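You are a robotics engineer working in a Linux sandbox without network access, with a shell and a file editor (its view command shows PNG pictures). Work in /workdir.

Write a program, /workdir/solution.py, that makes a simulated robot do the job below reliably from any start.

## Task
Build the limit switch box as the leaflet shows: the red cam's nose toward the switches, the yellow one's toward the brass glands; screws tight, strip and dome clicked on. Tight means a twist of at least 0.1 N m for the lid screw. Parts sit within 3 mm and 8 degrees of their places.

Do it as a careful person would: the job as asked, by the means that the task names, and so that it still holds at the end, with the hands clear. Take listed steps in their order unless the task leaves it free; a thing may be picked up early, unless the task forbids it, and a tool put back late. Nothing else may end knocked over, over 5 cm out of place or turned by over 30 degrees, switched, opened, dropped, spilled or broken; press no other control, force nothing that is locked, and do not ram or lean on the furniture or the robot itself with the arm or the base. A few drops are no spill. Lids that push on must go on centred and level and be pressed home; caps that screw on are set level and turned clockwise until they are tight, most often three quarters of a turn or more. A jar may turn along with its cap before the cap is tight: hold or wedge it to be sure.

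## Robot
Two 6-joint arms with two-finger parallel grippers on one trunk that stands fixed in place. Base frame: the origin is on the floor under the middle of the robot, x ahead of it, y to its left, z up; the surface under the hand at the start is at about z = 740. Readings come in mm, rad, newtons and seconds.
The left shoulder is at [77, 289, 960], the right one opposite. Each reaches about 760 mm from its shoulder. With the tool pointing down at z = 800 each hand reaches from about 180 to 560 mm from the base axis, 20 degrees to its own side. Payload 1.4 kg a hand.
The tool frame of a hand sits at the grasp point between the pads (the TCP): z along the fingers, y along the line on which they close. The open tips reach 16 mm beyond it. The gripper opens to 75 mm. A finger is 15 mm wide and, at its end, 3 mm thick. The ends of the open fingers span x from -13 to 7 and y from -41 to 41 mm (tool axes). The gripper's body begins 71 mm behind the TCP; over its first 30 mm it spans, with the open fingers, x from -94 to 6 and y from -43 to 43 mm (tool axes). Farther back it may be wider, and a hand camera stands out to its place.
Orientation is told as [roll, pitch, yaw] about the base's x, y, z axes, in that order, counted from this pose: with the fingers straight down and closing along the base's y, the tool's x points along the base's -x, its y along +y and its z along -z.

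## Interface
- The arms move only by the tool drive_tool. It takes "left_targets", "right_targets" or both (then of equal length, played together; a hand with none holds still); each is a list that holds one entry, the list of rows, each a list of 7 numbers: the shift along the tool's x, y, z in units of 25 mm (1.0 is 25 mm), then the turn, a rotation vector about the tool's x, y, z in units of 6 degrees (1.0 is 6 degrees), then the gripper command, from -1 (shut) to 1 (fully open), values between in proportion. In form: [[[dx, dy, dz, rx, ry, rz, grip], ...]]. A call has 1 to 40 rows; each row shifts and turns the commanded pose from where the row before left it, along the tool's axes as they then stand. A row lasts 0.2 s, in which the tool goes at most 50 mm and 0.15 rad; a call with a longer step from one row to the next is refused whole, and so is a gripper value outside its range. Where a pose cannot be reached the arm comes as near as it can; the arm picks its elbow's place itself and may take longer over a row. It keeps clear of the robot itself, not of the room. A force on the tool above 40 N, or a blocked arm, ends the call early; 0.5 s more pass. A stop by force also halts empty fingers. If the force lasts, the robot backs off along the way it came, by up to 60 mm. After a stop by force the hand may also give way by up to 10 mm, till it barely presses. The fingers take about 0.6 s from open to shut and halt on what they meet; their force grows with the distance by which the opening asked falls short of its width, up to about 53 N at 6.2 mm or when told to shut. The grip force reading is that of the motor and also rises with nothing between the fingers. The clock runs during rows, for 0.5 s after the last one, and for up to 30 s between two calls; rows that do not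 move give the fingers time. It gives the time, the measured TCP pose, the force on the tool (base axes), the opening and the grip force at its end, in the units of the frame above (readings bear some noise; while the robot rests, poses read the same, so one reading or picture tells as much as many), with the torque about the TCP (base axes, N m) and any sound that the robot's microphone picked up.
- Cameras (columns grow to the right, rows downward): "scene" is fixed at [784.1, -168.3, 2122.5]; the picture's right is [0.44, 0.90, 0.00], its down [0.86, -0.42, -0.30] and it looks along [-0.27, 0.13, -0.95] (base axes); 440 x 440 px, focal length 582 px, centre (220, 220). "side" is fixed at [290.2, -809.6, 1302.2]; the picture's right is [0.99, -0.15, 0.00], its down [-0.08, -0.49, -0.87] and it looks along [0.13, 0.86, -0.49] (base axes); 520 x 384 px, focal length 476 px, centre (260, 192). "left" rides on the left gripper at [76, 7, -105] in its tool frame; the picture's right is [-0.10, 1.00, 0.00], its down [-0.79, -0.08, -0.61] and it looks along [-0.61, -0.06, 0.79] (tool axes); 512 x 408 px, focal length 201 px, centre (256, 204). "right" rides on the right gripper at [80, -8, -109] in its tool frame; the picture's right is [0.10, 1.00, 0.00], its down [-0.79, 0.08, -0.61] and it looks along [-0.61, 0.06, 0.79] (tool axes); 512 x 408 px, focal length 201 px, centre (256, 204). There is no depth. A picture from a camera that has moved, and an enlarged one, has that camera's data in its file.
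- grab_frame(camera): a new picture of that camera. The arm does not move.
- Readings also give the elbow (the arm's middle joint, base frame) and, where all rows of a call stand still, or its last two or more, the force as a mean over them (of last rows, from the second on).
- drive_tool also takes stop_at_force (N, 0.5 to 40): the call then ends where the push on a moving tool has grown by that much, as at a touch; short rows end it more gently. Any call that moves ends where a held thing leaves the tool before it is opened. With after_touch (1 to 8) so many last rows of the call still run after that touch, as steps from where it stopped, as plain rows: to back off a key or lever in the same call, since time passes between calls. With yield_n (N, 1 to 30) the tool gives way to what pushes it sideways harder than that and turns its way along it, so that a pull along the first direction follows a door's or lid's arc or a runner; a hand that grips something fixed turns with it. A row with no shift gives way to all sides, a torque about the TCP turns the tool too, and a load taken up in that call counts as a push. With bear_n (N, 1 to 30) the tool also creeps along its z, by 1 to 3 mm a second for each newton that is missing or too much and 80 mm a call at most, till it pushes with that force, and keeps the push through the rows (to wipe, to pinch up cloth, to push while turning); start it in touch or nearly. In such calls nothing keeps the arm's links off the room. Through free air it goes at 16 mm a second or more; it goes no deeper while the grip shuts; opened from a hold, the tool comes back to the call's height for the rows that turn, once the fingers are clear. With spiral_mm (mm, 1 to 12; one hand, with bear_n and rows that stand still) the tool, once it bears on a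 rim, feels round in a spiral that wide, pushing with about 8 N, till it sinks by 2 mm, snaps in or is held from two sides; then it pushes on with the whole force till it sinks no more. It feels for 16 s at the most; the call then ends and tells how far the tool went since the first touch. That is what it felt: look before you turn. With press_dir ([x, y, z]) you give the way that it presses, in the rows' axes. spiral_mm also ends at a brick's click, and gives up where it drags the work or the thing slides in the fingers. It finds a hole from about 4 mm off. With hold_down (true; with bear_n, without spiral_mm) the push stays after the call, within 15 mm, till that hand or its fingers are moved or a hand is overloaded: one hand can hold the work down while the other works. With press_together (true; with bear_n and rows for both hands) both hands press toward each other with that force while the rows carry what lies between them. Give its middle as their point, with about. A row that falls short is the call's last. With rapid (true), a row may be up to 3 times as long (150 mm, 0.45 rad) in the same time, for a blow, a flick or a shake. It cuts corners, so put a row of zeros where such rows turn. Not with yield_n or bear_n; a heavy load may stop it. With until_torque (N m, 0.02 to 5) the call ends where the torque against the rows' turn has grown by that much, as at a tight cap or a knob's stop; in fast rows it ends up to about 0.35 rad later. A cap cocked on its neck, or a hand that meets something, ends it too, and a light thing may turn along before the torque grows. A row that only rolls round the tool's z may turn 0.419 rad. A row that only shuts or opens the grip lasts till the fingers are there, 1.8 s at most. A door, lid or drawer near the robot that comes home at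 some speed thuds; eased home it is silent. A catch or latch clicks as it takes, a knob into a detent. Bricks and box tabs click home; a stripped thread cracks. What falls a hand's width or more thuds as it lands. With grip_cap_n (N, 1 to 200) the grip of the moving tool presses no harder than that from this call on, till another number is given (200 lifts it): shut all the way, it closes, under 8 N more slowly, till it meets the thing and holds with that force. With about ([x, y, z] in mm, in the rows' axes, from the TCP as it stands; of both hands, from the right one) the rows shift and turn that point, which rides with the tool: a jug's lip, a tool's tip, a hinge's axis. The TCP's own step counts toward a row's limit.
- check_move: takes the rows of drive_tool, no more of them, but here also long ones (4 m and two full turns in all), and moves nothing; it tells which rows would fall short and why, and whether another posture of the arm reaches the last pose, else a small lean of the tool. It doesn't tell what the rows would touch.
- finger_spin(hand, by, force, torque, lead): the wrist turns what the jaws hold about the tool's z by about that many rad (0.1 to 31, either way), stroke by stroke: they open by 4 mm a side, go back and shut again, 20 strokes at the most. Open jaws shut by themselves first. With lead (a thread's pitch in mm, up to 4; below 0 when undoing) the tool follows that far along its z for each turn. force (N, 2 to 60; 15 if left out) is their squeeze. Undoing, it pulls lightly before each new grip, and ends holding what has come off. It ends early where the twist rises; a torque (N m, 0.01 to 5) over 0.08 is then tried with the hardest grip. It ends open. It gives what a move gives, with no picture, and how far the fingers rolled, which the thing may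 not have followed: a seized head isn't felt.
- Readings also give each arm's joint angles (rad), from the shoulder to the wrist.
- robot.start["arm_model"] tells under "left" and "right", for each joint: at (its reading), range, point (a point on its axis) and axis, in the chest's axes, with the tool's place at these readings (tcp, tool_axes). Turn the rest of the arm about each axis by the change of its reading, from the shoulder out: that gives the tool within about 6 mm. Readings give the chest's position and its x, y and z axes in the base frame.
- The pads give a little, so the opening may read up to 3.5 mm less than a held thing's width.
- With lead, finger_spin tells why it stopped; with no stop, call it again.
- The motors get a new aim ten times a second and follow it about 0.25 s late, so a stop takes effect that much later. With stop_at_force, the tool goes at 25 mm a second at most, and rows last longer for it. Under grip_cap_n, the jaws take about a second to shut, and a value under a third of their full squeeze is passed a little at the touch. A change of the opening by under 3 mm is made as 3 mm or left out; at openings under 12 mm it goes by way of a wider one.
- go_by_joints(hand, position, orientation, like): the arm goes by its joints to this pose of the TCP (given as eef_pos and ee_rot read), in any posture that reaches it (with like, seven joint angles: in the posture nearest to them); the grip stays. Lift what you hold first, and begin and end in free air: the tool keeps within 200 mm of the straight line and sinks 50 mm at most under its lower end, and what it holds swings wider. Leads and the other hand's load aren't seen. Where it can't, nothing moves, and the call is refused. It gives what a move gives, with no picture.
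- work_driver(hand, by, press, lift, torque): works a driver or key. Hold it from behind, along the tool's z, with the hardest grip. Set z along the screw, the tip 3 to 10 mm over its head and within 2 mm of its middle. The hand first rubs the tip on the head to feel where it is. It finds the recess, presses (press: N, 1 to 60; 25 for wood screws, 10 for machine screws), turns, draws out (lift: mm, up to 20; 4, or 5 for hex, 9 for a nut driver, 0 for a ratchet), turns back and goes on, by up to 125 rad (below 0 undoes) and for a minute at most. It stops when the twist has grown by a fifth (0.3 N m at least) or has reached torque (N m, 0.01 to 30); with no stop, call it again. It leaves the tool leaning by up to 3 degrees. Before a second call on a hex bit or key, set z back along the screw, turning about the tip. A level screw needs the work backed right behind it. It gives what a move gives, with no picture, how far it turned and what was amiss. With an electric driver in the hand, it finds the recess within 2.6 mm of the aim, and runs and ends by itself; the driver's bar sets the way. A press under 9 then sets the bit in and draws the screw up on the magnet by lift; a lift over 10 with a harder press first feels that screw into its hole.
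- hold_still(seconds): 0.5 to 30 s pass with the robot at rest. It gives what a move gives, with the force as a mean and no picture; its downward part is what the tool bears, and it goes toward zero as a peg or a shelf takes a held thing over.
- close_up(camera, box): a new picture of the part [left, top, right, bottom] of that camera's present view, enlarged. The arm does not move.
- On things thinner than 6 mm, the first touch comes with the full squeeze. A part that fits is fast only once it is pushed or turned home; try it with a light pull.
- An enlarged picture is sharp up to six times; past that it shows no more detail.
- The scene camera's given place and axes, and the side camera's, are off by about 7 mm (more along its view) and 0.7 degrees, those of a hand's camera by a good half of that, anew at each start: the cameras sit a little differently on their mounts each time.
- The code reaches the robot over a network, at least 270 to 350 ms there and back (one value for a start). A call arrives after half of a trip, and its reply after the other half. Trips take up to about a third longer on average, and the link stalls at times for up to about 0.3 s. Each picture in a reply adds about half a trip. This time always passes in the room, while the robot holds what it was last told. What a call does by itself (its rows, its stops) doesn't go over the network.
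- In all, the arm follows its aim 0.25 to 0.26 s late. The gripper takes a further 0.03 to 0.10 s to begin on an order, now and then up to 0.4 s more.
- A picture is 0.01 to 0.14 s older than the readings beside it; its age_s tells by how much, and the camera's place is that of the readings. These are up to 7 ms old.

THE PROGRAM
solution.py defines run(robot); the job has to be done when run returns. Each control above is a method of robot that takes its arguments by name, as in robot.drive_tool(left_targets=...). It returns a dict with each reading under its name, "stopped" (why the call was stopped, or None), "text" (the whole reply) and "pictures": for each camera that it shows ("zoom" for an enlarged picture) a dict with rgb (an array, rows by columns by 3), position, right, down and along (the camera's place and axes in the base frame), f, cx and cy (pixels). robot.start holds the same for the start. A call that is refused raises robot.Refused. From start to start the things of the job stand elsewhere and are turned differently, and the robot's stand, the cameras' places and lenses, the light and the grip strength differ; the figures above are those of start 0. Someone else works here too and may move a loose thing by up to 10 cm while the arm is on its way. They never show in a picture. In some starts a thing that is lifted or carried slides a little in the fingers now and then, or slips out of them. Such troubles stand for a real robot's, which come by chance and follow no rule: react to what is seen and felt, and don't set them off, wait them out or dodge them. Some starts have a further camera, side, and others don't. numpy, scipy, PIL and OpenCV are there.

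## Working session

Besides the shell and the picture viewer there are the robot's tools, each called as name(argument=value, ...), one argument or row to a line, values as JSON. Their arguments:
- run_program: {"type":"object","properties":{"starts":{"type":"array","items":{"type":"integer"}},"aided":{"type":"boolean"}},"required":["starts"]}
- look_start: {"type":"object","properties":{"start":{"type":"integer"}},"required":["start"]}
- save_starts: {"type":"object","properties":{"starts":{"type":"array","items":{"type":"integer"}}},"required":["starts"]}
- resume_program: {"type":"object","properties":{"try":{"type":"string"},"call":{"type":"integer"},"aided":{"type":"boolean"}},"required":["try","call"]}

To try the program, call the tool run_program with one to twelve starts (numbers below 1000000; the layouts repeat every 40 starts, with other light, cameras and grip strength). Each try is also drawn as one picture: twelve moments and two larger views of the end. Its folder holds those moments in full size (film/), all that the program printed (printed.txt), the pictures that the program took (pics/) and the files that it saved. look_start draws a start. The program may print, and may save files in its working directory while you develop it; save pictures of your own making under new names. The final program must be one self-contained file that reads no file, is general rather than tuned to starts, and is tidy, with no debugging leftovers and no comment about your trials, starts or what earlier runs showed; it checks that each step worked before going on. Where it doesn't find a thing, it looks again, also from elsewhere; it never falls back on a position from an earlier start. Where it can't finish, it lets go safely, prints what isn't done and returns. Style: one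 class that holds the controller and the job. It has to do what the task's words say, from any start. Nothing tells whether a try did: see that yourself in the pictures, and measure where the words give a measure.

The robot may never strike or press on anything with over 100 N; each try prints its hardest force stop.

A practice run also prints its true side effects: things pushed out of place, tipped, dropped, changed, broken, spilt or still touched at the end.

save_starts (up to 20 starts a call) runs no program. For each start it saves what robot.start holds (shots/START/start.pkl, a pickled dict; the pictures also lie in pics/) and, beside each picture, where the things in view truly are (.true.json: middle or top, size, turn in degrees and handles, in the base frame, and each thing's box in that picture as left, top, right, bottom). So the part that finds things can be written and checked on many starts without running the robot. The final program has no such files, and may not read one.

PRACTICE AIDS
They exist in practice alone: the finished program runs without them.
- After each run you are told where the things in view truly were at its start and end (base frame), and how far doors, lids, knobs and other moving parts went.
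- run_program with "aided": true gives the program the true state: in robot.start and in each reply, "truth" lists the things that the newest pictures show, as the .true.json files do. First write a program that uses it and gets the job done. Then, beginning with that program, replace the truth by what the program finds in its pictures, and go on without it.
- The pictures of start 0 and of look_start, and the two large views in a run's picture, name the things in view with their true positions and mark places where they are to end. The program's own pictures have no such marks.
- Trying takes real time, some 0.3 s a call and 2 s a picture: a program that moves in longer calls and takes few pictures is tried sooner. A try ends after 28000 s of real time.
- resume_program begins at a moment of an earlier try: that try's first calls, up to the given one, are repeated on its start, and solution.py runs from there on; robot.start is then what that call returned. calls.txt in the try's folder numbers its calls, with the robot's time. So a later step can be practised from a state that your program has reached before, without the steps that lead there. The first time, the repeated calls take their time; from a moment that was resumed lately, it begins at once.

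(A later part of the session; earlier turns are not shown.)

```bash
cd /workdir; cat src/f_robot.py src/g_sight.py src/h_survey.py
```

```text
class Assembler:
    """Builds the limit switch box with both arms, guided by the cameras on the hands."""

    def __init__(self, robot):
        self.robot, self.now = robot, robot.start
        chest, pictures = np.array(robot.start['chest position']), robot.start['pictures']
        self.arms = {hand: arm_geometry(robot.start['arm_model'][hand], chest) for hand in HANDS}
        self.lens = {hand: make_view(pictures[hand], camera_pose(pictures[hand])) for hand in HANDS}
        self.tints = {hand: table_tint(self.lens[hand]) for hand in HANDS}
        self.stated_mount = {hand: inverse(self.read(hand)) @ self.lens[hand]['camera'] for hand in HANDS}
        self.mount = dict(self.stated_mount)    # each camera's pose in the frame of its fingers
        self.aim = {hand: self.read(hand) for hand in HANDS}    # what the motors were last told
        self.opening = dict.fromkeys(HANDS, WIDE)
        self.things = {}                        # by name: kind, pose X, and whether it is part of the box yet
        self.load = None                        # hand, name and pose in the hand of the part being carried
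        self.unseen = ANYTHING                  # room that may hold things not yet found
        self.sightings = []                     # of the base, to learn the arms' errors from
        self.parked = set()
        self.heard = ''                         # the replies to the last move
        self.dice = np.random.default_rng(0)

    # ------------------------------------------------------------ moving

    def read(self, hand):
        """The tool's pose as the motors read it."""
        roll, pitch, yaw = np.degrees(self.now[f'{hand}_ee_rot'])
        return pose(rot_z(yaw) @ rot_y(pitch) @ rot_x(roll) @ DOWN, self.now[f'{hand}_eef_pos'])

    def joints(self, hand):
        return backward(self.arms[hand], self.read(hand))[0]

    def tool(self, hand):
        """Where the tool truly is."""
        return true_pose(self.arms[hand], self.read(hand))

    def width(self, hand):
        return self.now[f'{hand}_grip_width']

    def drive(self, hand, q, openings=None, **options):
        """Drives through rows of motor angles. Returns why the move was stopped, if it was."""
        path = np.concatenate([[self.aim[hand]], forward(self.arms[hand], q)[0]])
        openings = [self.opening[hand]] * len(q) if openings is None else openings
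        rows = [np.round([*(step[:3, 3] / 25), *(np.degrees(rotvec(step)) / 6), opening / 37.5 - 1], 5).tolist()
                for step, opening in zip(inverse(path[:-1]) @ path[1:], openings)]
        self.opening[hand] = openings[-1]
        self.parked.discard(hand)
        self.heard = ''
        for first in range(0, len(rows), 40):
            self.now = self.robot.drive_tool(**{f'{hand}_targets': [rows[first:first + 40]]}, **options)
            self.heard += self.now['text']
            if self.now['stopped']:
                break
        self.aim[hand] = self.read(hand) if self.now['stopped'] else path[-1]
        if self.load and self.load['hand'] == hand:
            name = self.load['name']
            self.things[name]['X'] = self.tool(hand) @ self.load['G']
            if self.width(hand) < 0.4 * self.load['width']:
                self.load = None
                raise RuntimeError(f'the {name} slipped out of the fingers')
        return self.now['stopped']

    def glide(self, hand, goal, pace=10.0, sway=0.0, calm=0):
        """Moves the aim in a straight line, by pace mm a row and circling by sway mm.

        In calm rows more the circling dies away, which leaves each joint in the middle of its play.
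        """
        here = true_pose(self.arms[hand], self.aim[hand])
        step = gap(here, goal)
        count = int(size(step, 200) / pace) + 1
        path = np.array([nudged(here, step * min((k + 1) / count, 1)) for k in range(count + calm + 1)])
        path = shifted(path, circling(np.r_[np.full(count, sway), 2 * 0.85 ** np.arange(calm), 0]))
        stopped = self.drive(hand, motor_joints(self.arms[hand], path)[0])
        if stopped:
            raise RuntimeError(f'the {hand} hand was stopped: {stopped}')

    def reach(self, hand, goal, within=1.5, pace=10.0):
        """Glides through free air, and comes to rest at the goal."""
        for _ in range(3):
            self.glide(hand, goal, pace, calm=9)
            miss = size(gap(self.tool(hand), goal), 40)
            self.aim[hand] = self.read(hand)
            if miss < within:
                return
        if miss > within + 3:
            raise RuntimeError(f'the {hand} hand did not get where it should')

    def set_grip(self, hand, opening, **options):
        q = backward(self.arms[hand], self.aim[hand])[0]
        self.drive(hand, np.tile(q, (2, 1)), [min(opening, WIDE)] * 2, **options)

    def obstacles(self, but=()):
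        but = [*but, self.load and self.load['name']]
        return [(thing['X'], KINDS[thing['kind']]['blocks']) for name, thing in self.things.items() if name not in but]

    def arm_balls(self, hand, q, own):
        X, links = link_balls(self.arms[hand], q + joint_errors(self.arms[hand], q))
        return np.concatenate([carried(X, own), links], -2)

    def room(self, hand, q, own=None, but=(), alone=True):
        """The arm's clearance at rows of motor angles.

        With own, the hand's balls for work among the things, only what has been seen counts.
        """
        fixed = TRUNK
        if own is None:
            own, fixed = hand_balls(self.width(hand)), np.vstack([TRUNK, self.unseen])
            if self.load and self.load['hand'] == hand:
                blocks = KINDS[self.things[self.load['name']]['kind']]['blocks']
                own = np.vstack([carried(self.load['G'], filling(blocks)), own])
        balls = self.arm_balls(hand, q, own)
        large = balls[:, len(own) - len(GRIPPER):]
        room = np.minimum(clearance(balls, [(np.eye(4), fixed), *self.obstacles(but)]),
                          between(large[:, :16], large[:, -10:-3]) + 15)
        if not alone:
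            other = HANDS[hand == 'left']
            room = np.minimum(room, between(large, self.arm_balls(other, self.joints(other), hand_balls(WIDE)[-30:])))
        return room

    def route(self, hand, goal):
        """Motor angles that lead clear of everything to the goal, close together; or None."""
        arm, ends = self.arms[hand], np.array([self.joints(hand), goal])
        places, rooms = forward(arm, ends)[0][:, :3, 3], self.room(hand, ends, alone=False)

        def length(step):
            return np.linalg.norm(step * [500, 500, 400, 250, 200, 130], axis=-1)

        def line(a, b, pitch):
            return np.linspace(a, b, int(length(b - a) / pitch) + 2)

        def spare(q):
            away = np.linalg.norm(forward(arm, q)[0][:, None, :3, 3] - places, axis=-1)
            return self.room(hand, q, alone=False) - np.minimum((rooms - 2 + 0.2 * away).min(1), MARGIN)

        raised = np.array([motor_joints(arm, shifted(true_pose(arm, forward(arm, end)[0]), lift * UP))[0]
                           for lift in (30, 70, 120, 180) for end in ends])
        back = np.vstack([ends + lean * np.array([0, -1, 0.2, 0.8, 0, 0]) for lean in (0.15, 0.35, 0.6)])
        for strays in (0, 40, 150):
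            lifted = np.vstack([raised, back])
            share = self.dice.uniform(0, 1, (strays, 1))
            a, b = lifted[self.dice.integers(len(lifted), size=(2, strays))]
            nodes = np.vstack([lifted, a + share * (b - a) + self.dice.normal(0, 0.2, (strays, 6))])
            nodes = np.clip(nodes, arm['limits'][:, 0] + 0.06, arm['limits'][:, 1] - 0.06)
            nodes = nodes[(nodes[:, 2] > arm['bend'] + 0.35) & (spare(nodes) > 0)]
            way = shortest_way(np.vstack([ends, nodes]), length, lambda a, b: spare(line(a, b, 14)).min() > 0)
            if way is not None:
                return np.vstack([line(a, b, 7)[:-1] for a, b in zip(way, way[1:])] + [goal])
        return None

    def travel(self, hand, goal):
        """Goes to these motor angles, the slower the nearer to things. Tells whether there was a way."""
        self.park(HANDS[hand == 'left'])
        return self.follow(hand, self.route(hand, goal))

    def follow(self, hand, way):
        if way is None:
            return False
        X = forward(self.arms[hand], way)[0]
        steps = np.array([gap(a, b) for a, b in zip(X, X[1:])])
        pace = np.clip(self.room(hand, way[1:]), 10, 36)
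        rows = np.cumsum(np.r_[0, np.maximum(np.linalg.norm(steps[:, :3], axis=1),
                                             np.linalg.norm(steps[:, 3:], axis=1) * 280) / pace + 1e-6])
        marks = np.linspace(0, rows[-1], int(rows[-1]) + 2)[1:]
        stopped = self.drive(hand, np.array([np.interp(marks, rows, angles) for angles in way.T]).T)
        if stopped:
            raise RuntimeError(f'the {hand} arm was stopped on its way: {stopped}')
        return True

    def park(self, hand):
        """Takes an idle arm out to its own side."""
        if hand not in self.parked:
            goal = PARKED * [1 if hand == 'left' else -1, 1, 1, 1, 1, 1]
            if not self.follow(hand, self.route(hand, goal)):
                raise RuntimeError(f'no way to park the {hand} arm')
            self.parked.add(hand)

    # ------------------------------------------------------------ looking

    def look(self, hand, point, radius):
        """An enlarged picture of what lies within radius of the point."""
        lens = dict(self.lens[hand], camera=self.tool(hand) @ self.mount[hand])
        across = swing(UP, point - lens['camera'][:3, 3])
        pixels = project(lens, point + np.c_[ring(radius, n=8), np.zeros(8)] @ across.T)
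        frame = np.array(lens['rgb'].shape[1::-1])
        half = frame / 2 * np.clip((np.ptp(pixels, axis=0) / frame).max(), 1 / 6, 1)
        middle = np.clip((pixels.min(0) + pixels.max(0)) / 2, half, frame - half)
        box = [int(round(edge)) for edge in np.r_[middle - half, middle + half]]
        picture = self.robot.close_up(camera=hand, box=box)['pictures']['zoom']
        read = camera_pose(picture) @ inverse(self.stated_mount[hand])
        tool = true_pose(self.arms[hand], read)
        blockers = np.vstack([fingers_at(round(self.width(hand)))['faces'], prism(rect(52, 60, -44), -100, -62)['faces']])
        view = make_view(picture, tool @ self.mount[hand])
        view['tint'][:2] = self.tints[hand]
        return dict(view, blockers=apply(tool, blockers), hand=hand, read=read, tool=tool)

    def vantage(self, hands, point, span, wish, but=()):
        """Takes a hand's camera to where it sees the point from span mm away, and tells which hand.

        wish gives a cost to rows of viewing directions and motor angles.
        """
        options = []
        for hand in hands:
            arm, count = self.arms[hand], 700
            outward = np.arctan2(*(point - arm['root'])[1::-1])
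            pitch, lean, roll, aside, ahead, far = self.dice.uniform(-1, 1, (6, count))
            R = (axis_turns(2, outward) @ axis_turns(1, pitch - 0.2) @ axis_turns(0, 0.7 * lean)
                 @ axis_turns(2, 1.9 * roll) @ DOWN)
            along = (R @ unit(np.c_[-0.2 + 0.06 * ahead, 0.25 * aside, np.ones(count)])[..., None])[..., 0]
            eyes = point - along * span * (1 + 0.15 * far[:, None])
            q, slack = motor_joints(arm, pose(R, eyes - R @ self.mount[hand][:3, 3]))
            cost = wish(along, q) + 0.1 * np.linalg.norm(q - self.joints(hand), axis=1) + 0.4 * (hand in self.parked)
            best = [k for k in np.argsort(cost) if slack[k] > 0.06][:160]
            if best:
                sight = np.linspace(eyes[best], point - 15 * along[best], 16, axis=1)
                sight = np.concatenate([sight, np.broadcast_to(np.linspace(10, 5, 16)[:, None], (len(best), 16, 1))], -1)
                free = (self.room(hand, q[best]) > MARGIN) & (
                    clearance(sight, [(np.eye(4), TRUNK), *self.obstacles(but)], 0) > 0)
                options += [(cost[k], hand, q[k]) for k in np.array(best)[free]]
        for _, hand, q in sorted(options, key=lambda option: option[0])[:5]:
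            if self.travel(hand, q):
                return hand
        return None

    def facing(self, view, but=()):
        """The view with the known things in it as blockers."""
        eye, faces = view['camera'][:3, 3], [view['blockers']]
        middle, corner = rays(view, [np.array(view['rgb'].shape[1::-1]) / 2, (0, 0)])
        for other, thing in self.things.items():
            low, high = bounds(KINDS[thing['kind']]['blocks'])
            toward = apply(thing['X'], (low + high) / 2) - eye
            extent = np.degrees(np.linalg.norm(high - low) / 2 / np.linalg.norm(toward))
            if other not in but and angle(toward, middle) < angle(corner, middle) + extent:
                faces.append(apply(thing['X'], model_of(thing['kind'])['faces']))
        return dict(view, blockers=np.vstack(faces))

    # ------------------------------------------------------------ getting to know the arms

    def measure_fingers(self, hand):
        """Finds how the camera sits on the hand, from pictures of the open fingers before the table."""
        views, side = [], 1 if hand == 'left' else -1
        for turn in (0.5, -0.1, -0.6):
            self.travel(hand, np.array([side * turn, 0.15, 1.45, 1.45, 0, -side * turn]))
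            view = self.look(hand, apply(self.tool(hand), [-10, 0, 0]), 55)
            views.append(dict(moved_view(view, inverse(view['tool'])), blockers=np.zeros((0, 4, 3))))
        fingers, ray = fingers_at(round(self.width(hand))), -unit(self.mount[hand][:3, 3])
        middle = fingers['point'].mean(0)
        guesses = [pose(at=apply(X, middle) - middle) for depth in range(-20, 21, 5)
                   for X in search(fingers, [pose(at=depth * ray)], views[0], 20, 1)]
        X, score, _ = best_fit(fingers, guesses, views, 5, prior=(np.eye(4), firmness(12, 0.33)))
        self.note('fingers', hand, score, gap(np.eye(4), X))
        if score > 0.4:
            self.mount[hand] = inverse(X) @ self.mount[hand]
        return score > 0.4

    def sight_base(self, hand, span, stations):
        """Looks at the base from a posture unlike the earlier ones, and fits the arms' errors anew."""
        def wish(along, q):
            novelty = np.min([np.linalg.norm((q - earlier) * [2, 2, 2, 1, 1, 0.6], axis=1) for earlier in stations], 0)
            return 4 * np.maximum(along[:, 2] + 0.7, 0) - np.minimum(novelty, 2)

        base, model = self.things['base'], model_of('base')
        middle = apply(base['X'], 50 * UP)
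        if not self.vantage([hand], middle, span, wish, ['base']):
            return False
        reach = 110 if len(stations) < 3 else 45
        stations.append(self.joints(hand))
        view = self.facing(self.look(hand, middle, 90 + reach), ['base'])
        guesses = search(model, [base['X'] @ pose(rot_z(turn)) for turn in (-10, 0, 10)], view, reach, 3)
        if not guesses:
            return False
        X = best_fit(model, guesses, [view], 10, 0.8, hops=3)[0]
        view = self.facing(self.look(hand, apply(X, 50 * UP), 95), ['base'])
        half_turn = pose(rot_z(180))
        fits = [best_fit(model, [X @ turn], [view], 4, 0.35, hops=4) for turn in (np.eye(4), half_turn)]
        X, score = max((fits[0][0], fits[0][1]), (fits[1][0] @ half_turn, fits[1][1]), key=lambda fit: fit[1])
        self.note('sight', hand, fits[0][1], fits[1][1], gap(base['X'], X))
        if score < 0.4:
            return False
        base['lead'] += fits[0][1] - fits[1][1]
        self.sightings.append((hand, view['read'], inverse(view['tool']) @ X))
        base['X'], misses = calibrate(self.arms, self.sightings, base['X'])
        self.note('misses', np.abs(misses).mean(0), np.abs(misses).max(0))
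        return True

    def learn_arms(self, span, count, stations):
        for hand in HANDS[::-1]:
            seen = sum(self.sight_base(hand, span, stations[hand]) for _ in range(count))
            if seen < count - 1 and sum(self.sight_base(hand, span, stations[hand]) for _ in range(count)) + seen < count - 1:
                raise LookupError(f'the {hand} camera lost sight of the base')

    # ------------------------------------------------------------ finding the things

    def taken(self, places, margin=0, but=PLATES):
        """Which of the places lie within a known thing."""
        return clearance(np.c_[places, np.full(len(places), margin)][:, None], self.obstacles(but), 0) < 0

    def scan(self, places, span, radius, slope=-1.0):
        """Pictures of the table round each of the places, as cells: view, centre and reach."""
        cells = []
        for place in np.array(places, float):
            hand = self.vantage(HANDS if abs(place[1]) < 200 else [HANDS[int(place[1] < 0)]], place, span,
                                lambda along, q: 3 * np.abs(along[:, 2] - slope), list(self.things))
            if hand:
                cells.append((self.look(hand, place, radius), place, 0.85 * radius))
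        return cells

    def scan_table(self, shift=0):
        rows = [[(x + shift / 2, y + shift, TABLE + 8) for x in (255, 435, 615)[::1 - 2 * (k % 2)]]
                for k, y in enumerate(range(540, -541, -180))]
        return self.scan(sum(rows, []), 370, 125)

    def candidates(self, kind_, cells, tries):
        """Likely poses of a kind of thing in these cells, best first."""
        radius, found = model_of(kind_)['radius'], []
        places = [(heat, place, view) for view, centre, reach in cells for heat, place in leads(kind_, view, centre, reach)]
        for heat, place, view in sorted(places, key=lambda lead: -lead[0]):
            if len(found) < tries and not self.taken([place - 4 * UP], 6)[0] and all(
                    np.linalg.norm(place - earlier) > 0.5 * radius for *_, earlier in found):
                view = self.facing(view)
                if in_sight(view, place[None] + 8 * UP)[0]:
                    evidence, X = recognise(kind_, view, place, 0.7 * radius)
                    found.append((evidence + heat, X, place))
        found.sort(key=lambda fit: -fit[0])
        self.note('candidates', kind_, [(round(float(e), 2), p[:2].round()) for e, X, p in found[:5]])
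        return [X for merit, X, _ in found if merit > 0.3]

    def inspect(self, name):
        """Looks closely at a thing from two sides, and fits its pose. Tells whether it is what it seemed."""
        thing, views, ways = self.things[name], [], []
        kind_, model = thing['kind'], model_of(thing['kind'])
        telling = KINDS[kind_]['telling']

        def wish(along, q):
            cost = 4 * np.abs(along[:, 2] + 0.78)
            if ways:
                return cost + 5 * np.maximum(along @ ways[0] - 0.45, 0)
            return cost + (0 if telling is None else 3 * np.abs(np.abs(along @ thing['X'][:3, :3] @ telling) - 0.7))

        for _ in range(2):
            middle = apply(thing['X'], model['middle'])
            hand = self.vantage(HANDS, middle, 215 + 1.2 * model['radius'], wish, [name])
            if not hand:
                return False
            views.append(self.facing(self.look(hand, middle, 1.2 * model['radius'] + 18), [name]))
            ways.append(unit(middle - views[-1]['camera'][:3, 3]))
        quality, thing['X'], thing['firm'] = identify(kind_, thing['X'], views)
        self.note('inspect', name, quality, apply(thing['X'], model['middle']), heading(thing['X']), angle(thing['X'][:3, 2], UP))
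        middle = apply(thing['X'], model['middle'])
        return quality > KINDS[kind_]['least'] and not self.taken([middle], but=[name, *PLATES])[0]

    def find(self, name, cells):
        """Tries the likely places of a part in these cells. Tells whether it was found."""
        kind_ = STEPS[name]['kind']
        self.things.pop(name, None)
        likely = self.candidates(kind_, cells, 8)
        for X in likely[:3] + likely[:1]:
            self.things[name] = dict(kind=kind_, X=X)
            if self.inspect(name):
                return True
            del self.things[name]
        return False

    def seek(self, name, near=None):
        """Searches anew for a part: round where it was last, then all over the table."""
        self.things.pop(name, None)
        around = [] if near is None else [[(*near[:2], TABLE + 8)], np.c_[ring(130, *near[:2], 5), np.full(5, TABLE + 8)]]
        if not (any(self.find(name, self.scan(places, 370, 150)) for places in around)
                or any(self.find(name, self.scan_table(shift)) for shift in (0, 70))):
            raise LookupError(f'the {name} was not found')

    def find_large(self, kind_, cells):
        for X in self.candidates(kind_, cells, 4)[:1]:
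            quality = max(judge(kind_, X, [view])[0] for view, *_ in cells)
            self.note('large', kind_, quality, X[:3, 3], heading(X))
            if quality > 0.6:
                self.things[kind_] = dict(kind=kind_, X=X, lead=0.0)
                return True
        return False

    def find_flat(self, kind_, cells):
        score, X = sweep(kind_, [view for view, *_ in cells], lambda places: self.taken(places, but=()))
        self.note('flat', kind_, score, X[:3, 3], heading(X))
        if score > 0.25:
            self.things[kind_] = dict(kind=kind_, X=X)
        return score > 0.25

    def survey(self):
        """Learns the errors of cameras and arms, and where everything stands."""
        for hand in HANDS:
            self.park(hand)
        for hand in HANDS:
            if not any(self.measure_fingers(hand) for _ in range(3)):
                raise LookupError(f'the {hand} camera does not show its fingers')
        if not any(self.find_large('base', self.scan([(x, y + shift, 790) for y in (-130, 130)], 400, 240))
                   for x, shift in ((450, 0), (380, 60), (500, -200), (500, 200))):
            raise LookupError('the base was not found')
        stations = {hand: [PARKED] for hand in HANDS}
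        self.learn_arms(380, 4, stations)
        cells = []
        for slope in (-0.6, -0.7, -0.5):
            cells += self.scan([(660, y, 860) for y in (330, 80, -200)], 430, 300, slope)
            if ('driver' in self.things or self.find_large('driver', cells)) & (
                    'leaflet' in self.things or self.find_flat('leaflet', cells)):
                break
        else:
            raise LookupError('the driver or the leaflet was not found')
        self.unseen = LOW_THINGS
        self.learn_arms(260, 3, stations)
        if self.things['base']['lead'] < 0:
            self.things['base']['X'] = self.things['base']['X'] @ pose(rot_z(180))
        cells = self.scan_table()
        for plate in PLATES:
            self.find_flat(plate, cells)
        for name in sorted(STEPS, key=lambda name: -model_of(STEPS[name]['kind'])['radius']):
            self.find(name, cells)
```

```bash
cd /workdir; cat src/i_plan.py src/j_handle.py dev/tail.py dev/exp3.py dev/exp2.py
```

```text
    # ------------------------------------------------------------ planning a grip

    def trouble(self, hand, tools, openings, rises, but):
        """What it costs to work at each tool pose, coming down from the rises above it: infinite if it cannot be done."""
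        room, slack = np.full(len(tools), FAR), np.where(tools[:, 2, 2] < -0.4, 1.0, 0.0)
        for rise in rises:
            left = np.flatnonzero((room > 0.7) & (slack > 0.05))
            q, spare = motor_joints(self.arms[hand], shifted(tools[left], rise * way_out(tools[left])))
            slack[left] = np.minimum(slack[left], spare)
            for opening in set(openings[left]):
                these = (openings[left] == opening) & (spare > 0.05)
                if these.any():
                    gaps = self.room(hand, q[these], hand_balls(opening), but)
                    room[left[these]] = np.minimum(room[left[these]], gaps)
        cost = 1.5 * np.maximum(1 - room / 7, 0) ** 2 + 25 * np.maximum(0.3 - slack, 0) ** 2
        return np.where((room > 0.7) & (slack > 0.05), cost + 2 * (1 + tools[:, 2, 2]), np.inf)

    def pick_costs(self, hand, name, X, index):
        """For these holds of a part at X: the cost of picking it up, and its twin pose that allows this."""
        kind_ = STEPS[name]['kind']
        tools, widths, costs = (column[index] for column in holds(kind_))
        twins = X @ KINDS[kind_]['twins']
        cost = self.trouble(hand, (twins[:, None] @ tools).reshape(-1, 4, 4), np.tile(np.minimum(widths + 11, WIDE), len(twins)),
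                            (0, HOVER, 10, 30), [name]).reshape(len(twins), -1)
        return cost.min(0) + costs, twins[cost.argmin(0)]

    def seat_costs(self, hand, name):
        """For all holds of a part: the cost of bringing it to its seat, and the twin seat that allows this."""
        step, box = STEPS[name], self.things['base']['X']
        tools, widths, _ = holds(step['kind'])
        seats = step['seat'] @ KINDS[step['kind']]['twins']
        at = (box @ seats[:, None] @ tools).reshape(-1, 4, 4)
        level = np.abs(at[:, 2, 1]) < 0.1
        cost = np.full(len(at), np.inf)
        cost[level] = self.trouble(hand, at[level], np.tile(widths + 7, len(seats))[level],
                                   (0, step['clear'] + 30, 8, 20, 40), [name])
        eye_level = at[:, 2, :3] @ unit(self.mount[hand][:3, 3] - 12 * UP)
        cost = (cost + 8 * step['click'] * (1 + at[:, 2, 2]) + 10 * np.maximum(0.65 - eye_level, 0) ** 2).reshape(len(seats), -1)
        return cost.min(0), seats[cost.argmin(0)]

    def settled(self, name):
        """A part's pose, raised or lowered till it rests on the table or a plate."""
        X = self.things[name]['X']
        points = apply(X, model_of(self.things[name]['kind'])['point'])
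        plates = [(self.things[plate]['X'], KINDS[plate]['blocks']) for plate in PLATES if plate in self.things]
        shifts = np.arange(-8, 8, 0.25)
        room = clearance(np.c_[points, np.zeros(len(points))] + shifts[:, None, None] * [0, 0, 1, 0], plates)
        return shifted(X, shifts[np.argmax(room > 0.4)] * UP) if room[0] < 0.4 < room[-1] else X

    def plan(self, name):
        """The best next move of a part: straight to its seat, or to a spot where it can be taken better."""
        X, options = self.settled(name), []
        tools, widths, costs = holds(STEPS[name]['kind'])
        picks = {hand: self.pick_costs(hand, name, X, slice(None)) for hand in HANDS}
        seats = {hand: self.seat_costs(hand, name) for hand in HANDS}

        def option(hand, k, cost, **goal):
            return dict(cost=cost, hand=hand, tool=tools[k], width=widths[k], twin=inverse(X) @ picks[hand][1][k], **goal)

        def cheapest(cost):
            index = np.argsort(cost + self.dice.uniform(0, 1.5, len(cost)))[:60]
            return index[np.isfinite(cost[index])]

        for hand in HANDS:
            cost = picks[hand][0] + seats[hand][0]
            options.append(option(hand, cost.argmin(), cost.min(), seat=seats[hand][1][cost.argmin()]))
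        takes = {hand: cheapest(picks[hand][0]) for hand in HANDS}
        gives = {hand: cheapest(seats[hand][0] + costs) for hand in HANDS}
        for put, lying, cost in self.stopovers(name):
            least = min(option['cost'] for option in options)
            onward = np.inf if least > REGRIP + cost else -1
            for hand, index in gives.items():
                if len(index) and onward > 0:
                    onward = min(onward, (self.pick_costs(hand, name, lying, index)[0] + seats[hand][0][index]).min())
            onward = min(onward, 30 + 10 * (1 - abs(lying[2, :3] @ KINDS[STEPS[name]['kind']]['rests'][0][2])))
            for hand, index in takes.items():
                if len(index) and 0 < onward < least - REGRIP - cost:
                    put_cost, poses = self.pick_costs(hand, name, put, index)
                    total = 0.5 * (picks[hand][0][index] + put_cost) + onward + REGRIP + cost
                    options.append(option(hand, index[total.argmin()], total.min(), put=poses[total.argmin()]))
        best = min(options, key=lambda option: option['cost'])
        if not np.isfinite(best['cost']):
            raise RuntimeError(f'no grip reaches the {name}')
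        return best

    def stopovers(self, name):
        """Poses on free spots at which a part could be let go: each with how it will then lie, and a cost."""
        kind_ = STEPS[name]['kind']
        radius = model_of(kind_)['radius']
        grid = np.array([(x, y, TABLE + 4) for x in range(290, 480, 15) for y in range(-400, 401, 15)], float)
        rims = grid[:, None] + np.c_[ring(radius + 10, n=8), np.zeros(8)]
        on_plate = self.taken(rims.reshape(-1, 3), but=[other for other in self.things if other not in PLATES]).reshape(-1, 8)
        grid[:, 2] = TABLE + 8 * on_plate.all(1)
        rims = np.concatenate([rims[..., :2], np.broadcast_to(grid[:, None, 2:], (len(grid), 8, 1)) + 4], -1)
        free = ~self.taken(rims.reshape(-1, 3), 3, [name]).reshape(-1, 8).any(1) & ~self.taken(grid + 4 * UP, radius + 22, [name, *PLATES])
        merit = np.where(free, self.dice.uniform(0, 20, len(grid)) - 0.3 * np.abs(grid[:, 0] - 360), -np.inf)
        spots = []
        for y in (0, 170, -170, 0, 330, -330):
            best = np.argmax(merit - 0.5 * np.abs(grid[:, 1] - y))
            if np.isfinite(merit[best]):
                spots.append(grid[best])
            merit[np.linalg.norm(grid - grid[best], axis=1) < 60] = -np.inf
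        usual, *others = KINDS[kind_]['rests']
        ways = [(usual, usual, 0)]
        if abs(self.things[name]['X'][2, :3] @ usual[2]) < 0.8:
            ways += [(lean @ usual, usual, 3) for turn in (22, -22) for lean in (rot_x(turn), rot_y(turn))]
        ways += [(rest, rest, 5) for rest in others]
        for (R, rest, cost), spot, turn in itertools.product(ways, spots, range(0, 360, 45)):
            spin = rot_z(turn + self.dice.uniform(0, 45))
            yield *(shifted(resting(kind_, spin @ way, spot), (spot[2] - TABLE + 0.5) * UP) for way in (R, rest)), cost

    # ------------------------------------------------------------ picking up and letting go

    def watch(self, hand, name, reach):
        """Takes a new look at a part that lies on the table."""
        thing = self.things[name]
        model = model_of(thing['kind'])
        view = self.facing(self.look(hand, apply(thing['X'], model['middle']), model['radius'] + reach + 4), [name])
        X, _, firm = track(model, thing['X'], loosened(thing['firm'], 0.2 * reach, 0.1 * reach), view, reach)
        quality = judge(thing['kind'], X, [view])[0]
        self.note('watch', name, quality, np.degrees(np.linalg.norm(gap(thing['X'], X)[3:])), gap(thing['X'], X)[:3])
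        if quality < KINDS[thing['kind']]['least'] - 0.12:
            raise RuntimeError(f'the {name} is not where it was')
        thing.update(X=X, firm=firm)

    def pick(self, name, plan):
        hand, thing = plan['hand'], self.things[name]
        thing['X'] = thing['X'] @ plan['twin']

        def above(rise):
            tool = thing['X'] @ plan['tool']
            return shifted(tool, rise * way_out(tool))

        if not self.travel(hand, motor_joints(self.arms[hand], above(HOVER))[0]):
            raise RuntimeError(f'no way to the {name}')
        self.set_grip(hand, plan['width'] + 11)
        self.watch(hand, name, 12)
        for rise in (30, 9):
            self.reach(hand, above(rise), 3)
            self.watch(hand, name, 4)
        self.glide(hand, above(0), 3, calm=7)
        self.set_grip(hand, 0, grip_cap_n=KINDS[thing['kind']]['squeeze'])
        self.note('grip', name, self.width(hand), plan['width'], self.now[f'{hand}_grip_force'], gap(self.tool(hand), above(0))[:3])
        if not -4.5 < self.width(hand) - plan['width'] < 2:
            raise RuntimeError(f'the fingers missed the {name}')
        self.load = dict(hand=hand, name=name, G=inverse(plan['tool']), taken=inverse(plan['tool']), width=self.width(hand))
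        self.glide(hand, shifted(self.tool(hand), 14 * UP), 4)
        self.glide(hand, shifted(self.tool(hand), (HOVER - 10) * UP), 15)
        self.watch_load()

    def watch_load(self):
        """Sees how the part sits in the fingers: as it was taken, or else as it has slid. Returns the view."""
        hand, name = self.load['hand'], self.load['name']
        kind_ = self.things[name]['kind']
        model = model_of(kind_)
        view = self.look(hand, apply(self.things[name]['X'], model['middle']), model['radius'] + 12)
        seen, axes, taken = self.facing(view, [name]), view['tool'][:3, :3], view['tool'] @ self.load['taken']
        held = best_fit(model, [taken], [seen], 2, model['fine'], (taken, firmness([1, 0.5, 1], [1.2, 3, 1.2], axes)), 2)[0]
        slid = track(model, taken, firmness([5, 0.7, 5], [2, 12, 2], axes), seen, 9)[0]
        quality, other = (judge(kind_, X, [seen])[0] for X in (held, slid))
        self.note('load', name, quality, other, gap(self.load['taken'], inverse(view['tool']) @ held) * [1, 1, 1, 57, 57, 57])
        if other > max(quality + 0.07, KINDS[kind_]['least'] - 0.1):
            self.note('SLID', gap(self.load['taken'], inverse(view['tool']) @ slid) * [1, 1, 1, 57, 57, 57])
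            quality, held, self.load['taken'] = other, slid, inverse(view['tool']) @ slid
        if quality > KINDS[kind_]['least'] - 0.2:
            self.load['G'], self.things[name]['X'] = inverse(view['tool']) @ held, held
        return view

    def let_go(self, rise):
        """Opens the fingers a little, and draws them up from the part."""
        hand, self.load = self.load['hand'], None
        self.set_grip(hand, self.width(hand) + 8)
        tool = self.tool(hand)
        self.glide(hand, shifted(tool, 14 * way_out(tool)), 4)
        self.glide(hand, shifted(tool, rise * way_out(tool)), 15)

    def put_down(self, name, put):
        """Sets the part in the hand down at this pose."""
        hand = self.load['hand']
        if not self.travel(hand, motor_joints(self.arms[hand], shifted(put @ inverse(self.load['G']), HOVER * UP))[0]):
            raise RuntimeError(f'no way to put the {name} down')
        self.watch_load()
        tool = put @ inverse(self.load['G'])
        self.reach(hand, shifted(tool, 8 * UP))
        for height in range(5, -12, -3):
            self.glide(hand, shifted(tool, height * UP), 1, 1.2)
            self.note('lower', height, self.tool(hand)[2, 3] - tool[2, 3], self.now[f'{hand}_ft_force'])
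            if self.tool(hand)[2, 3] - tool[2, 3] - height > 3:
                break
        self.glide(hand, shifted(self.tool(hand), -UP))
        self.let_go(HOVER)

    # ------------------------------------------------------------ fitting a part

    def fitted(self):
        return ['base', *(name for name, thing in self.things.items() if 'seat' in thing)]

    def move_box(self, X):
        self.things['base']['X'] = X
        for name in self.fitted()[1:]:
            self.things[name]['X'] = X @ self.things[name]['seat']

    def watch_box(self, hand, reach, *more):
        """Takes a new look at the box as far as it is built."""
        before, names = self.things['base']['X'], self.fitted()
        model = box_model(tuple((self.things[name]['kind'], *self.things[name]['seat'].ravel()) for name in names[1:]))
        views = [self.facing(view, names) for view in (self.look(hand, apply(before, 55 * UP), 92 + reach), *more)]
        prior = before, firmness(0.4 * reach, 0.15 * reach)
        X, score, H = best_fit(model, [before], views, reach, 0.25, prior, 3 if reach > 4 else 0)
        self.note('box', score, gap(before, X) * [1, 1, 1, 57, 57, 57], np.sqrt(np.diag(np.linalg.inv(H + prior[1])))[:3])
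        if score > 0.3:
            self.move_box(X)
        return score > 0.3

    def offset(self, name, seat, reach=3):
        """Looks how far the part in the hand is from its seat: a shift and a turn, in the box's axes."""
        self.watch_box(self.load['hand'], reach, self.watch_load())
        off = gap(seat, inverse(self.things['base']['X']) @ self.things[name]['X'])
        self.note('OFFSET', off * [1, 1, 1, 57, 57, 57], self.now[f"{self.load['hand']}_ft_force"])
        return off

    def over(self, seat, height):
        """The tool's pose at which the part in the hand is this high above its seat."""
        return self.things['base']['X'] @ shifted(seat, height * UP) @ inverse(self.load['G'])

    def engage(self, name, seat, entry):
        """Lines the part up over the mouth of its guides and works it in. Returns its height over the seat."""
        hand = self.load['hand']
        for sway in (1.5, 2.0, 2.6, 2.0, 3.2):
            for _ in range(3):
                self.reach(hand, self.over(seat, entry + 4), 2)
                off = self.offset(name, seat)
                if np.hypot(*off[:2]) < 0.8 and np.linalg.norm(off[3:]) < np.radians(1.2):
                    break
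            self.glide(hand, self.over(seat, max(entry - 5.5, -2)), 0.6, sway)
            height = self.offset(name, seat)[2]
            if height < entry - 1.8:
                return height
        raise RuntimeError(f'the {name} did not find its guides')

    def insert(self, name, seat):
        """Brings the part in the hand over its seat and down its guides."""
        hand, step, jams = self.load['hand'], STEPS[name], 0
        if not self.travel(hand, motor_joints(self.arms[hand], self.over(seat, step['clear'] + 30))[0]):
            raise RuntimeError(f'no way to the seat of the {name}')
        self.offset(name, seat, 8)
        self.reach(hand, self.over(seat, step['clear'] + 10), 3)
        self.offset(name, seat)
        height = self.engage(name, seat, step['entry'])
        while height > 1.2:
            self.glide(hand, self.over(seat, max(height - 18, -3)), 1.6, 1.2 + 0.5 * jams)
            before, height = height, self.offset(name, seat)[2]
            if height > before - 1:
                if height < (6 if step['click'] else 2.2):
                    break
                jams += 1
                self.glide(hand, self.over(seat, height + 3), 3)
                if jams > 3:
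                    raise RuntimeError(f'the {name} did not go down')
        if step['click']:
            self.press_home(name, seat)

    def press(self, hand, force, point):
        """Pushes straight down on the point with this force, and eases off again."""
        q = self.joints(hand)
        wind = wind_up(self.arms[hand], q, -force * UP, cross(point - self.tool(hand)[:3, 3], -force * UP))
        self.drive(hand, q + np.r_[np.linspace(0.1, 1, 10), 1, 1, 1][:, None] * wind)
        heard = self.heard
        self.note('press', force, self.now[f'{hand}_ft_force'], gap(forward(self.arms[hand], q)[0], self.read(hand)) * [1, 1, 1, 57, 57, 57])
        self.drive(hand, self.joints(hand) + np.linspace(0.7, 0.03, 4)[:, None] * wind)
        return heard

    def press_home(self, name, seat):
        hand = self.load['hand']
        for force in (8, 14, 20, 26, 32):
            clicked = 'click' in self.press(hand, force, self.things[name]['X'][:3, 3])
            if self.offset(name, seat)[2] < 1.5 and clicked:
                return
        raise RuntimeError(f'the {name} did not click home')


# ================================================================ DEV
import pickle, time, os, traceback
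np.set_printoptions(precision=2, suppress=True, linewidth=200)
NAMES = {'switch box base': 'base', 'micro switch': 'switch', 'switch spacer': 'spacer', 'terminal strip': 'strip', 'switch box lid': 'lid',
         'lid screw': 'screw', 'beacon drum': 'drum', 'clear dome': 'dome', 'electric cross screwdriver': 'driver', 'red cam': 'red cam',
         'yellow cam': 'yellow cam', 'leaflet': 'leaflet'}
LOG = open('log.txt', 'a')


class Spy:
    def __init__(s, robot):
        s.r, s.start, s.n, s.Refused, s.truth, s.t = robot, robot.start, 0, robot.Refused, {}, 0
        s.keep(robot.start)

    def keep(s, reply):
        if reply.get('truth'):
            s.truth = reply['truth']

    def __getattr__(s, name):
        def call(**k):
            r = getattr(s.r, name)(**k)
            s.n += 1
            s.keep(r)
            s.t = r.get('time', s.t)
            if name != 'close_up':
                opts = {a: b for a, b in k.items() if not a.endswith('_targets')}
                odd = [l for l in r['text'].split('\n') if not l.startswith(('time', 'left_', 'right_', 'chest', 'truth')) and 'joints allow' not in l]
                if r.get('stopped') or opts or any(odd):
                    print(f'   [{s.n}]', name, opts, r.get('stopped'), ' | '.join(odd)[:300], file=LOG, flush=True)
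            return r
        return call


def note(self, *a):
    print(f'[{self.robot.n} {self.robot.t:.0f}s cpu{time.process_time():.0f}]', *[round(float(x), 2) if isinstance(x, (float, np.floating)) else x for x in a], file=LOG, flush=True)


Assembler.note = note
_look = Assembler.look


def look(self, hand, point, radius):
    view = _look(self, hand, point, radius)
    view['n'] = self.robot.n
    os.makedirs('views', exist_ok=True)
    keep = {k: v for k, v in view.items() if k not in ('image', 'blurred', 'rgb')}
    keep.update(jpg=cv2.imencode('.png', view['rgb'], [cv2.IMWRITE_PNG_COMPRESSION, 1])[1], things=self.things, load=self.load, point=point, radius=radius,
                tag=getattr(self, 'tag', ''), truth=self.robot.truth,
                state={k: v for k, v in self.__dict__.items() if k not in ('robot', 'now', 'lens', 'sightings')})
    pickle.dump(keep, open(f'views/{self.robot.n:04d}.pkl', 'wb'))
    return view


Assembler.look = look


def save_state(self, label):
    state = {k: v for k, v in self.__dict__.items() if k not in ('robot', 'now')}
    pickle.dump((state, self.robot.n), open(f'state_{label}.pkl', 'wb'))
    self.note('STATE', label)


def truth_things(robot):
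    out = {}
    for t in robot.start['truth']:
        if t['name'] in NAMES:
            out.setdefault(NAMES[t['name']], []).append(t)
    return out


def restore(robot, path, view=None):
    a = Assembler.__new__(Assembler); a.__dict__.update(pickle.load(open(path, 'rb'))[0]); a.robot, a.now = robot, robot.start
    if not hasattr(a, 'aim'): a.aim = {h: a.read(h) for h in HANDS}
    if view: a.__dict__.update(pickle.load(open(view, 'rb'))['state'])
    return a


def run(robot):
    robot = Spy(robot); a = restore(robot, '/workdir/runs/016_start17/state_lower_switch.pkl')
    a.things['lower switch']['seat'][2, 3] = 40
    try:
        for name in list(STEPS)[:8]:
            if 'seat' in a.things[name]: continue
            a.tag = name
            for k in range(3):
                p = a.plan(name); a.note('PLAN', name, p['hand'], p['cost'], 'put' in p, p['width'], angle((p.get('seat', p.get('put')) @ p['tool'])[:3, 2], -UP))
                a.pick(name, p)
                if 'seat' in p: break
                a.put_down(name, p['put'])
                if not a.inspect(name): a.seek(name, p['put'][:3, 3])
            a.insert(name, p['seat']); a.let_go(STEPS[name]['clear'] + 30)
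            a.things[name]['seat'] = p['seat']; a.move_box(a.things['base']['X']); save_state(a, name.replace(' ', '_'))
    except Exception:
        a.note(traceback.format_exc()); print('FAILED')


def run(robot):
    robot = Spy(robot); a = Assembler(robot)
    try:
        a.survey(); save_state(a, 'survey')
        print('missing', [n for n in STEPS if n not in a.things])
    except Exception:
        a.note(traceback.format_exc()); print('FAILED')
```

```bash
cd /workdir; cat dev/pm.py dev/fit_sp.py dev/t_v.py dev/lg.sh dev/fake.py dev/t_plan.py dev/t_turn.py; ls runs
```

```text
# parametric model fitting (offline)
from pm0 import *
import pickle
from mont import mont
def camof(p): return pose(np.array([p['right'],p['down'],p['along']]).T,p['position'])
def ortho(X):
    u,s,v=np.linalg.svd(X[:3,:3]); return pose(u@v,X[:3,3])
def draw(model,X,v,s=2,crop=None):
    im=cv2.resize(v['rgb'],None,fx=s,fy=s,interpolation=cv2.INTER_CUBIC)
    for m,x in (zip(model,X) if isinstance(model,list) else [(model,X)]):
        i=visible_edges(m,x,v,100000)[0]
        for u in project(v,apply(x,m['point'][i])):
            cv2.circle(im,(int(((u[0]+.5)*s-.5)*16),int(((u[1]+.5)*s-.5)*16)),12,(255,0,255) ,-1,cv2.LINE_AA,4)
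    return im
def refine(build,P,free,spacing,items,widths=(1.5,1,.7,.5,.35,.25,.2,.15),prior=1.0,verbose=True):
    """items: list of [X, [views]] ; each with its own free pose"""
    P=dict(P); P0=dict(P); n=len(free)
    for w in widths:
        M=shape(build(P),spacing); D=[]
        for k in free:
            Q=dict(P); Q[k]+=0.01; D.append((shape(build(Q),spacing,M['layout'])['point']-M['point'])/0.01)
        D=np.array(D)
        for rep in range(2):
            A=np.eye(n)*prior; b=prior*np.array([P0[k]-P[k] for k in free]); back=[]
            M=shape(build(P),spacing,M['layout'])
            for it in items:
                X=it[0]; H=np.zeros((6+n,6+n)); g=np.zeros(6+n)
                for v in it[1]:
                    m=match_edges(M,X,v,2.5*w,3000)
                    if not m: continue
                    pts=apply(X,M['point'][m['index']]); e,t,sl,q=edge_errors(m,pts,w)
                    J=np.c_[sl,cross(pts-X[:3,3],sl),np.einsum('kij,ij->ik',D[:,m['index']],sl@X[:3,:3])]
                    H+=(J.T*t)@J; g+=(J.T*t)@e
                if len(it)>2: H[:6,:6]+=it[2][1]; g[:6]+=it[2][1]@gap(X,it[2][0])
                Hi=np.linalg.inv(H[:6,:6]+np.diag([1,1,1,300,300,300])*.02/w**2)
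                A+=H[6:,6:]-H[6:,:6]@Hi@H[:6,6:]; b+=g[6:]-H[6:,:6]@Hi@g[:6]; back.append((Hi,H[:6,6:],g[:6]))
            d=np.linalg.solve(A,b)
            for k,x in zip(free,d): P[k]+=x
            for it,(Hi,B,g) in zip(items,back): it[0]=nudged(it[0],Hi@(g-B@d))
    if verbose: print({k:round(float(v),2) for k,v in P.items()})
    return P
def section(items,curve,ur,vr,ts,M=None,s=12,name=''):
    """edge evidence in the (u,v) section; curve(u,v,t)->xyz in the object's frame"""
    u=np.arange(ur[0]*s,ur[1]*s)/s; v=np.arange(vr[1]*s,vr[0]*s,-1)/s
    U,V=np.meshgrid(u[::2],v[::2]); acc=np.zeros(U.shape); cnt=np.zeros(U.shape)+1e-3
    for it in items:
        X=it[0]
        for w in it[1]:
            g=cv2.GaussianBlur(w['image'].mean(2),(0,0),.6); gx=cv2.Sobel(g,cv2.CV_32F,1,0)/8; gy=cv2.Sobel(g,cv2.CV_32F,0,1)/8
            tot=0; n=0
            for t in ts:
                p=project(w,apply(X,np.stack(curve(U,V,t+0*U),-1))); q=project(w,apply(X,np.stack(curve(U,V,t+.01+0*U),-1)))
                d=unit(q-p); m=p.astype(np.float32); ok=in_frame(w,p,2)
                tot=tot+ok*(cv2.remap(gx,m,None,1)*-d[...,1]+cv2.remap(gy,m,None,1)*d[...,0]); n=n+ok
            a=np.abs(tot)/np.maximum(n,1); acc+=a/(a+.03)*(n>0); cnt+=n>0
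    a=acc/cnt; a=(a-a.min())/(a.max()-a.min()); im=cv2.resize((a**1.5*255).astype(np.uint8),(len(u),len(v)),interpolation=cv2.INTER_CUBIC); im=np.dstack([im]*3); o=im.copy()
    for g in range(int(np.ceil(ur[0]/2))*2,int(ur[1]),2):
        c=int((g-ur[0])*s); cv2.line(o,(c,0),(c,len(v)),(0,120,255),1)
        if g%4==0:
            for z in(im,o): cv2.putText(z,str(g),(c+1,len(v)-3),0,.35,(255,255,0))
    for g in range(int(np.ceil(vr[0]/2))*2,int(vr[1]),2):
        r=int((vr[1]-g)*s); cv2.line(o,(0,r),(len(u),r),(0,120,255),1)
        if g%4==0:
            for z in(im,o): cv2.putText(z,str(g),(0,r-1),0,.35,(255,255,0))
    im=cv2.addWeighted(im,.75,o,.25,0); cv2.putText(im,name,(40,12),0,.45,(0,255,0)); return im
def loaditems():
    D=pickle.load(open('/workdir/dev/kin.pkl','rb')); items=[]; cache={}
    for x in D:
        if x['run'] not in cache: cache={x['run']:pickle.load(open(f"/workdir/runs/{x['run']}/shots.pkl",'rb'))[0]}
        p=cache[x['run']][x['n']]; v=make_view(p,x['C']); v['x']=x; items.append([x['X'],[v]])
    return items
def loadview(run,n):
    k=pickle.load(open(f'/workdir/runs/{run}/views/{n:04d}.pkl','rb')); rgb=cv2.imdecode(k.pop('jpg'),1)
    return dict(k,rgb=rgb,image=np.log(rgb.astype(np.float32)+12),blurred={})
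def allviews(run,tag=None):
    out=[]
    for f in sorted(glob.glob(f'/workdir/runs/{run}/views/*.pkl')):
        if tag is None or pickle.load(open(f,'rb'))['tag']==tag: out.append(loadview(run,int(f[-8:-4])))
    return out
def state(run,label): return pickle.load(open(f'/workdir/runs/{run}/state_{label}.pkl','rb'))[0]
from pm import *
def build(P):
    c=e=P['c']
    return [loft((rect(6-e,14-e),0),(rect(6,14),c),(rect(6,14),6-c),(rect(6-e,14-e),6),colour='white'),
       *[mark(ring(r,0,s*P['p'],16),z,at=pose(rot_x(t),[0,0,3])) for r,z in((P['r1'],3),(P['r0'],3-P['d'])) for s in BOTH for t in(0,180)]]
items=[]
for n in (41,44,46):
    v=loadview('016_start17',n); v2=loadview('016_start17',46); items.append([v2['things']['spacer']['X'],[v]])
v=loadview('016_start17',51); G=v['load']['G']
for n in (51,56,59):
    v=loadview('016_start17',n); X=v['tool']@G; items.append([X,[v],(X,firmness(1,2))])
P=refine(build,dict(c=.6,e=.6,r1=2.8,r0=1.85,d=.9,p=9.5),['c','r1'],.25,items,widths=(.6,.4,.3,.2,.15,.1,.08))
M=shape(build(P),.4)
for it in items[3:]: print(gap(G,inverse(it[1][0]['tool'])@it[0])*[1,1,1,57,57,57])
#mont([draw(M,it[0],it[1][0],3)[300:1000,300:1300] for it in items[2:]],'/tmp/v.png',2,.8)
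from pm import *
import sys
run=sys.argv[1]; ims=[]
for n in sys.argv[2:]:
    v=loadview(run,abs(int(n))); s=1.5
    if int(n)>0:
        names=[k for k,t in v['things'].items() if np.linalg.norm(t['X'][:3,3]-v['point'])<v['radius']+30 and 'plate' not in k]
        ims.append(draw([model_of(v['things'][k]['kind']) for k in names],[v['things'][k]['X'] for k in names],v,s))
    else: ims.append(cv2.resize(v['rgb'],None,fx=s,fy=s,interpolation=cv2.INTER_CUBIC))
mont(ims,'/tmp/v.png',2,1)
#!/bin/bash
# lg.sh run [pattern to drop]
grep -v "${2:- load \| box }" /workdir/runs/$1/log.txt | sed 's/ cpu[0-9]*//; s/  */ /g' | cut -c1-${W:-150}
# offline stand-in for the robot: moves only
from pm0 import *
for f in sorted(glob.glob('/workdir/src/[f-y]_*.py'))[:1]: pass
exec(compile(''.join(open(f).read() for f in sorted(glob.glob('/workdir/src/[f-y]_*.py'))),'cls','exec'))
from scipy.spatial.transform import Rotation as Rot
class Fake:
    Refused=ValueError
    def __init__(s,k):
        s.start=pickle.load(open(f'/workdir/shots/{k}/start.pkl','rb')); s.now=dict(s.start); s.rows=0; s.calls=0
    def drive_tool(s,**k):
        s.now=dict(s.now); s.calls+=1
        for h in HANDS:
            if h+'_targets' in k:
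                X=pose(Rot.from_euler('xyz',s.now[h+'_ee_rot']).as_matrix()@DOWN,s.now[h+'_eef_pos'])
                for r in k[h+'_targets'][0]:
                    assert np.linalg.norm(r[:3])<=2 and np.linalg.norm(r[3:6])*6<=8.59 or (np.linalg.norm(r[:5])<1e-6 and abs(r[5])<4),r
                    X=X@pose(rot(np.radians(r[3:6])*6),np.array(r[:3])*25); s.rows+=1
                s.now[h+'_eef_pos']=X[:3,3]; s.now[h+'_ee_rot']=Rot.from_matrix(X[:3,:3]@DOWN).as_euler('xyz'); s.now[h+'_grip_width']=(r[6]+1)*37.5
        return s.now
Assembler.note=lambda s,*a: None
import sys; sys.path.insert(0,'/workdir/dev')
from pm import *
from fake import Assembler, Fake
for run in sys.argv[1:]:
    s=int(run[9:]); a=Assembler(Fake(s%40)); S=state(run,'survey'); a.__dict__.update(S); out=''
    for n in STEPS:
        if n not in a.things: continue
        out+=f' |{n}:'; t0=time.time()
        for k in range(4):
            try: p=a.plan(n)
            except RuntimeError as e: out+=' NONE'; break
            if 'seat' in p: T=p['seat']@p['tool']; out+=f" {p['hand'][0]} {p['cost']:.1f} w{p['width']:.0f} t{angle(T[:3,2],-UP)*np.sign(T[2,0]):.0f}"; break
            out+=f" {p['hand'][0]}-put({p['cost']:.0f})"; Y=p['put']; K=KINDS[STEPS[n]['kind']]
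            R=min((swing(Y[:3,:3]@tw[:3,:3]@r[2],UP) for r in K['rests'] for tw in K['twins']),key=lambda R:np.linalg.norm(rotvec(R)))
            a.things[n]['X']=pose(R@Y[:3,:3],Y[:3,3])
        if time.time()-t0>4: out+=f' {time.time()-t0:.0f}s'
        a.things[n]['X']=a.things['base']['X']@STEPS[n]['seat']
    print(s,out)
import sys,json; sys.path.insert(0,'/workdir/dev')
from pm import *
from fake import Assembler, Fake
def truth(s):
    out={}
    for f in glob.glob(f'/workdir/shots/{s}/pics/*.true.json'):
        for t in json.load(open(f))['things']: out[t['name']]=t
    return out
def P(t): return pose(rot_z(t['yaw']),[*t['centre'][:2],TABLE])
if __name__=='__main__':
  for s in range(40):
    a=Assembler(Fake(s)); T=truth(s); B=P(T['switch box base'])
    a.things={'base':dict(kind='base',X=B),'lid':dict(kind='lid',X=B@STEPS['lid']['seat']),'driver':dict(kind='driver',X=P(T['electric cross screwdriver']))}
    if 'leaflet' in T: a.things['leaflet']=dict(kind='leaflet',X=P(T['leaflet']))
    out=f"{s:2d} {B[:2,3].round()} {heading(B):5.0f}"
    for sx in BOTH:
        best=[]
        for hand in HANDS:
            for tilt in range(-50,51,10):
                H=np.arange(0,360,5); R=np.array([rot_z(h)@rot_y(tilt)@DOWN for h in H])
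                tools=B@pose(R,np.array([sx*78,0,54.6])-R@[0,0,14.2 if abs(tilt)<15 else 15])
                q,sp=motor_joints(a.arms[hand],tools); ok=(sp>0.08)
                if not ok.any(): continue
                ok[ok]=a.room(hand,q[ok],hand_balls(16.0)[10:],[])>0.5
                run=0;m=0;e=0
                for i,o in enumerate(np.r_[ok,ok]):
                    run=run+1 if o else 0
                    if run>m: m,e=run,i
                best.append((5*(m-1),-abs(tilt),hand[0],tilt,H[(e-m//2)%72]))
        b=max(best); v=max([x for x in best if x[3]==0] or [(0,)]); out+=f'   | {b[0]:3d} {b[2]} t{b[3]:3d} h{b[4]:3d} vert {v[0]:3d}'
    print(out)
003_start0
004_start1
005_start0
005_start1
005_start11
005_start9
006_start35
006_start7
007_start10
007_start30
008_start22
008_start29
008_start5
009_start0
010_start0
010_start29
011_start0
011_start13
011_start15
011_start17
011_start2
011_start24
011_start33
011_start6
012_start0
012_start10
012_start15
012_start17
012_start33
012_start6
013_start17
014_start0
014_start10
014_start15
014_start17
014_start33
014_start6
015_start17
016_start17
017_start17
018_start17
```

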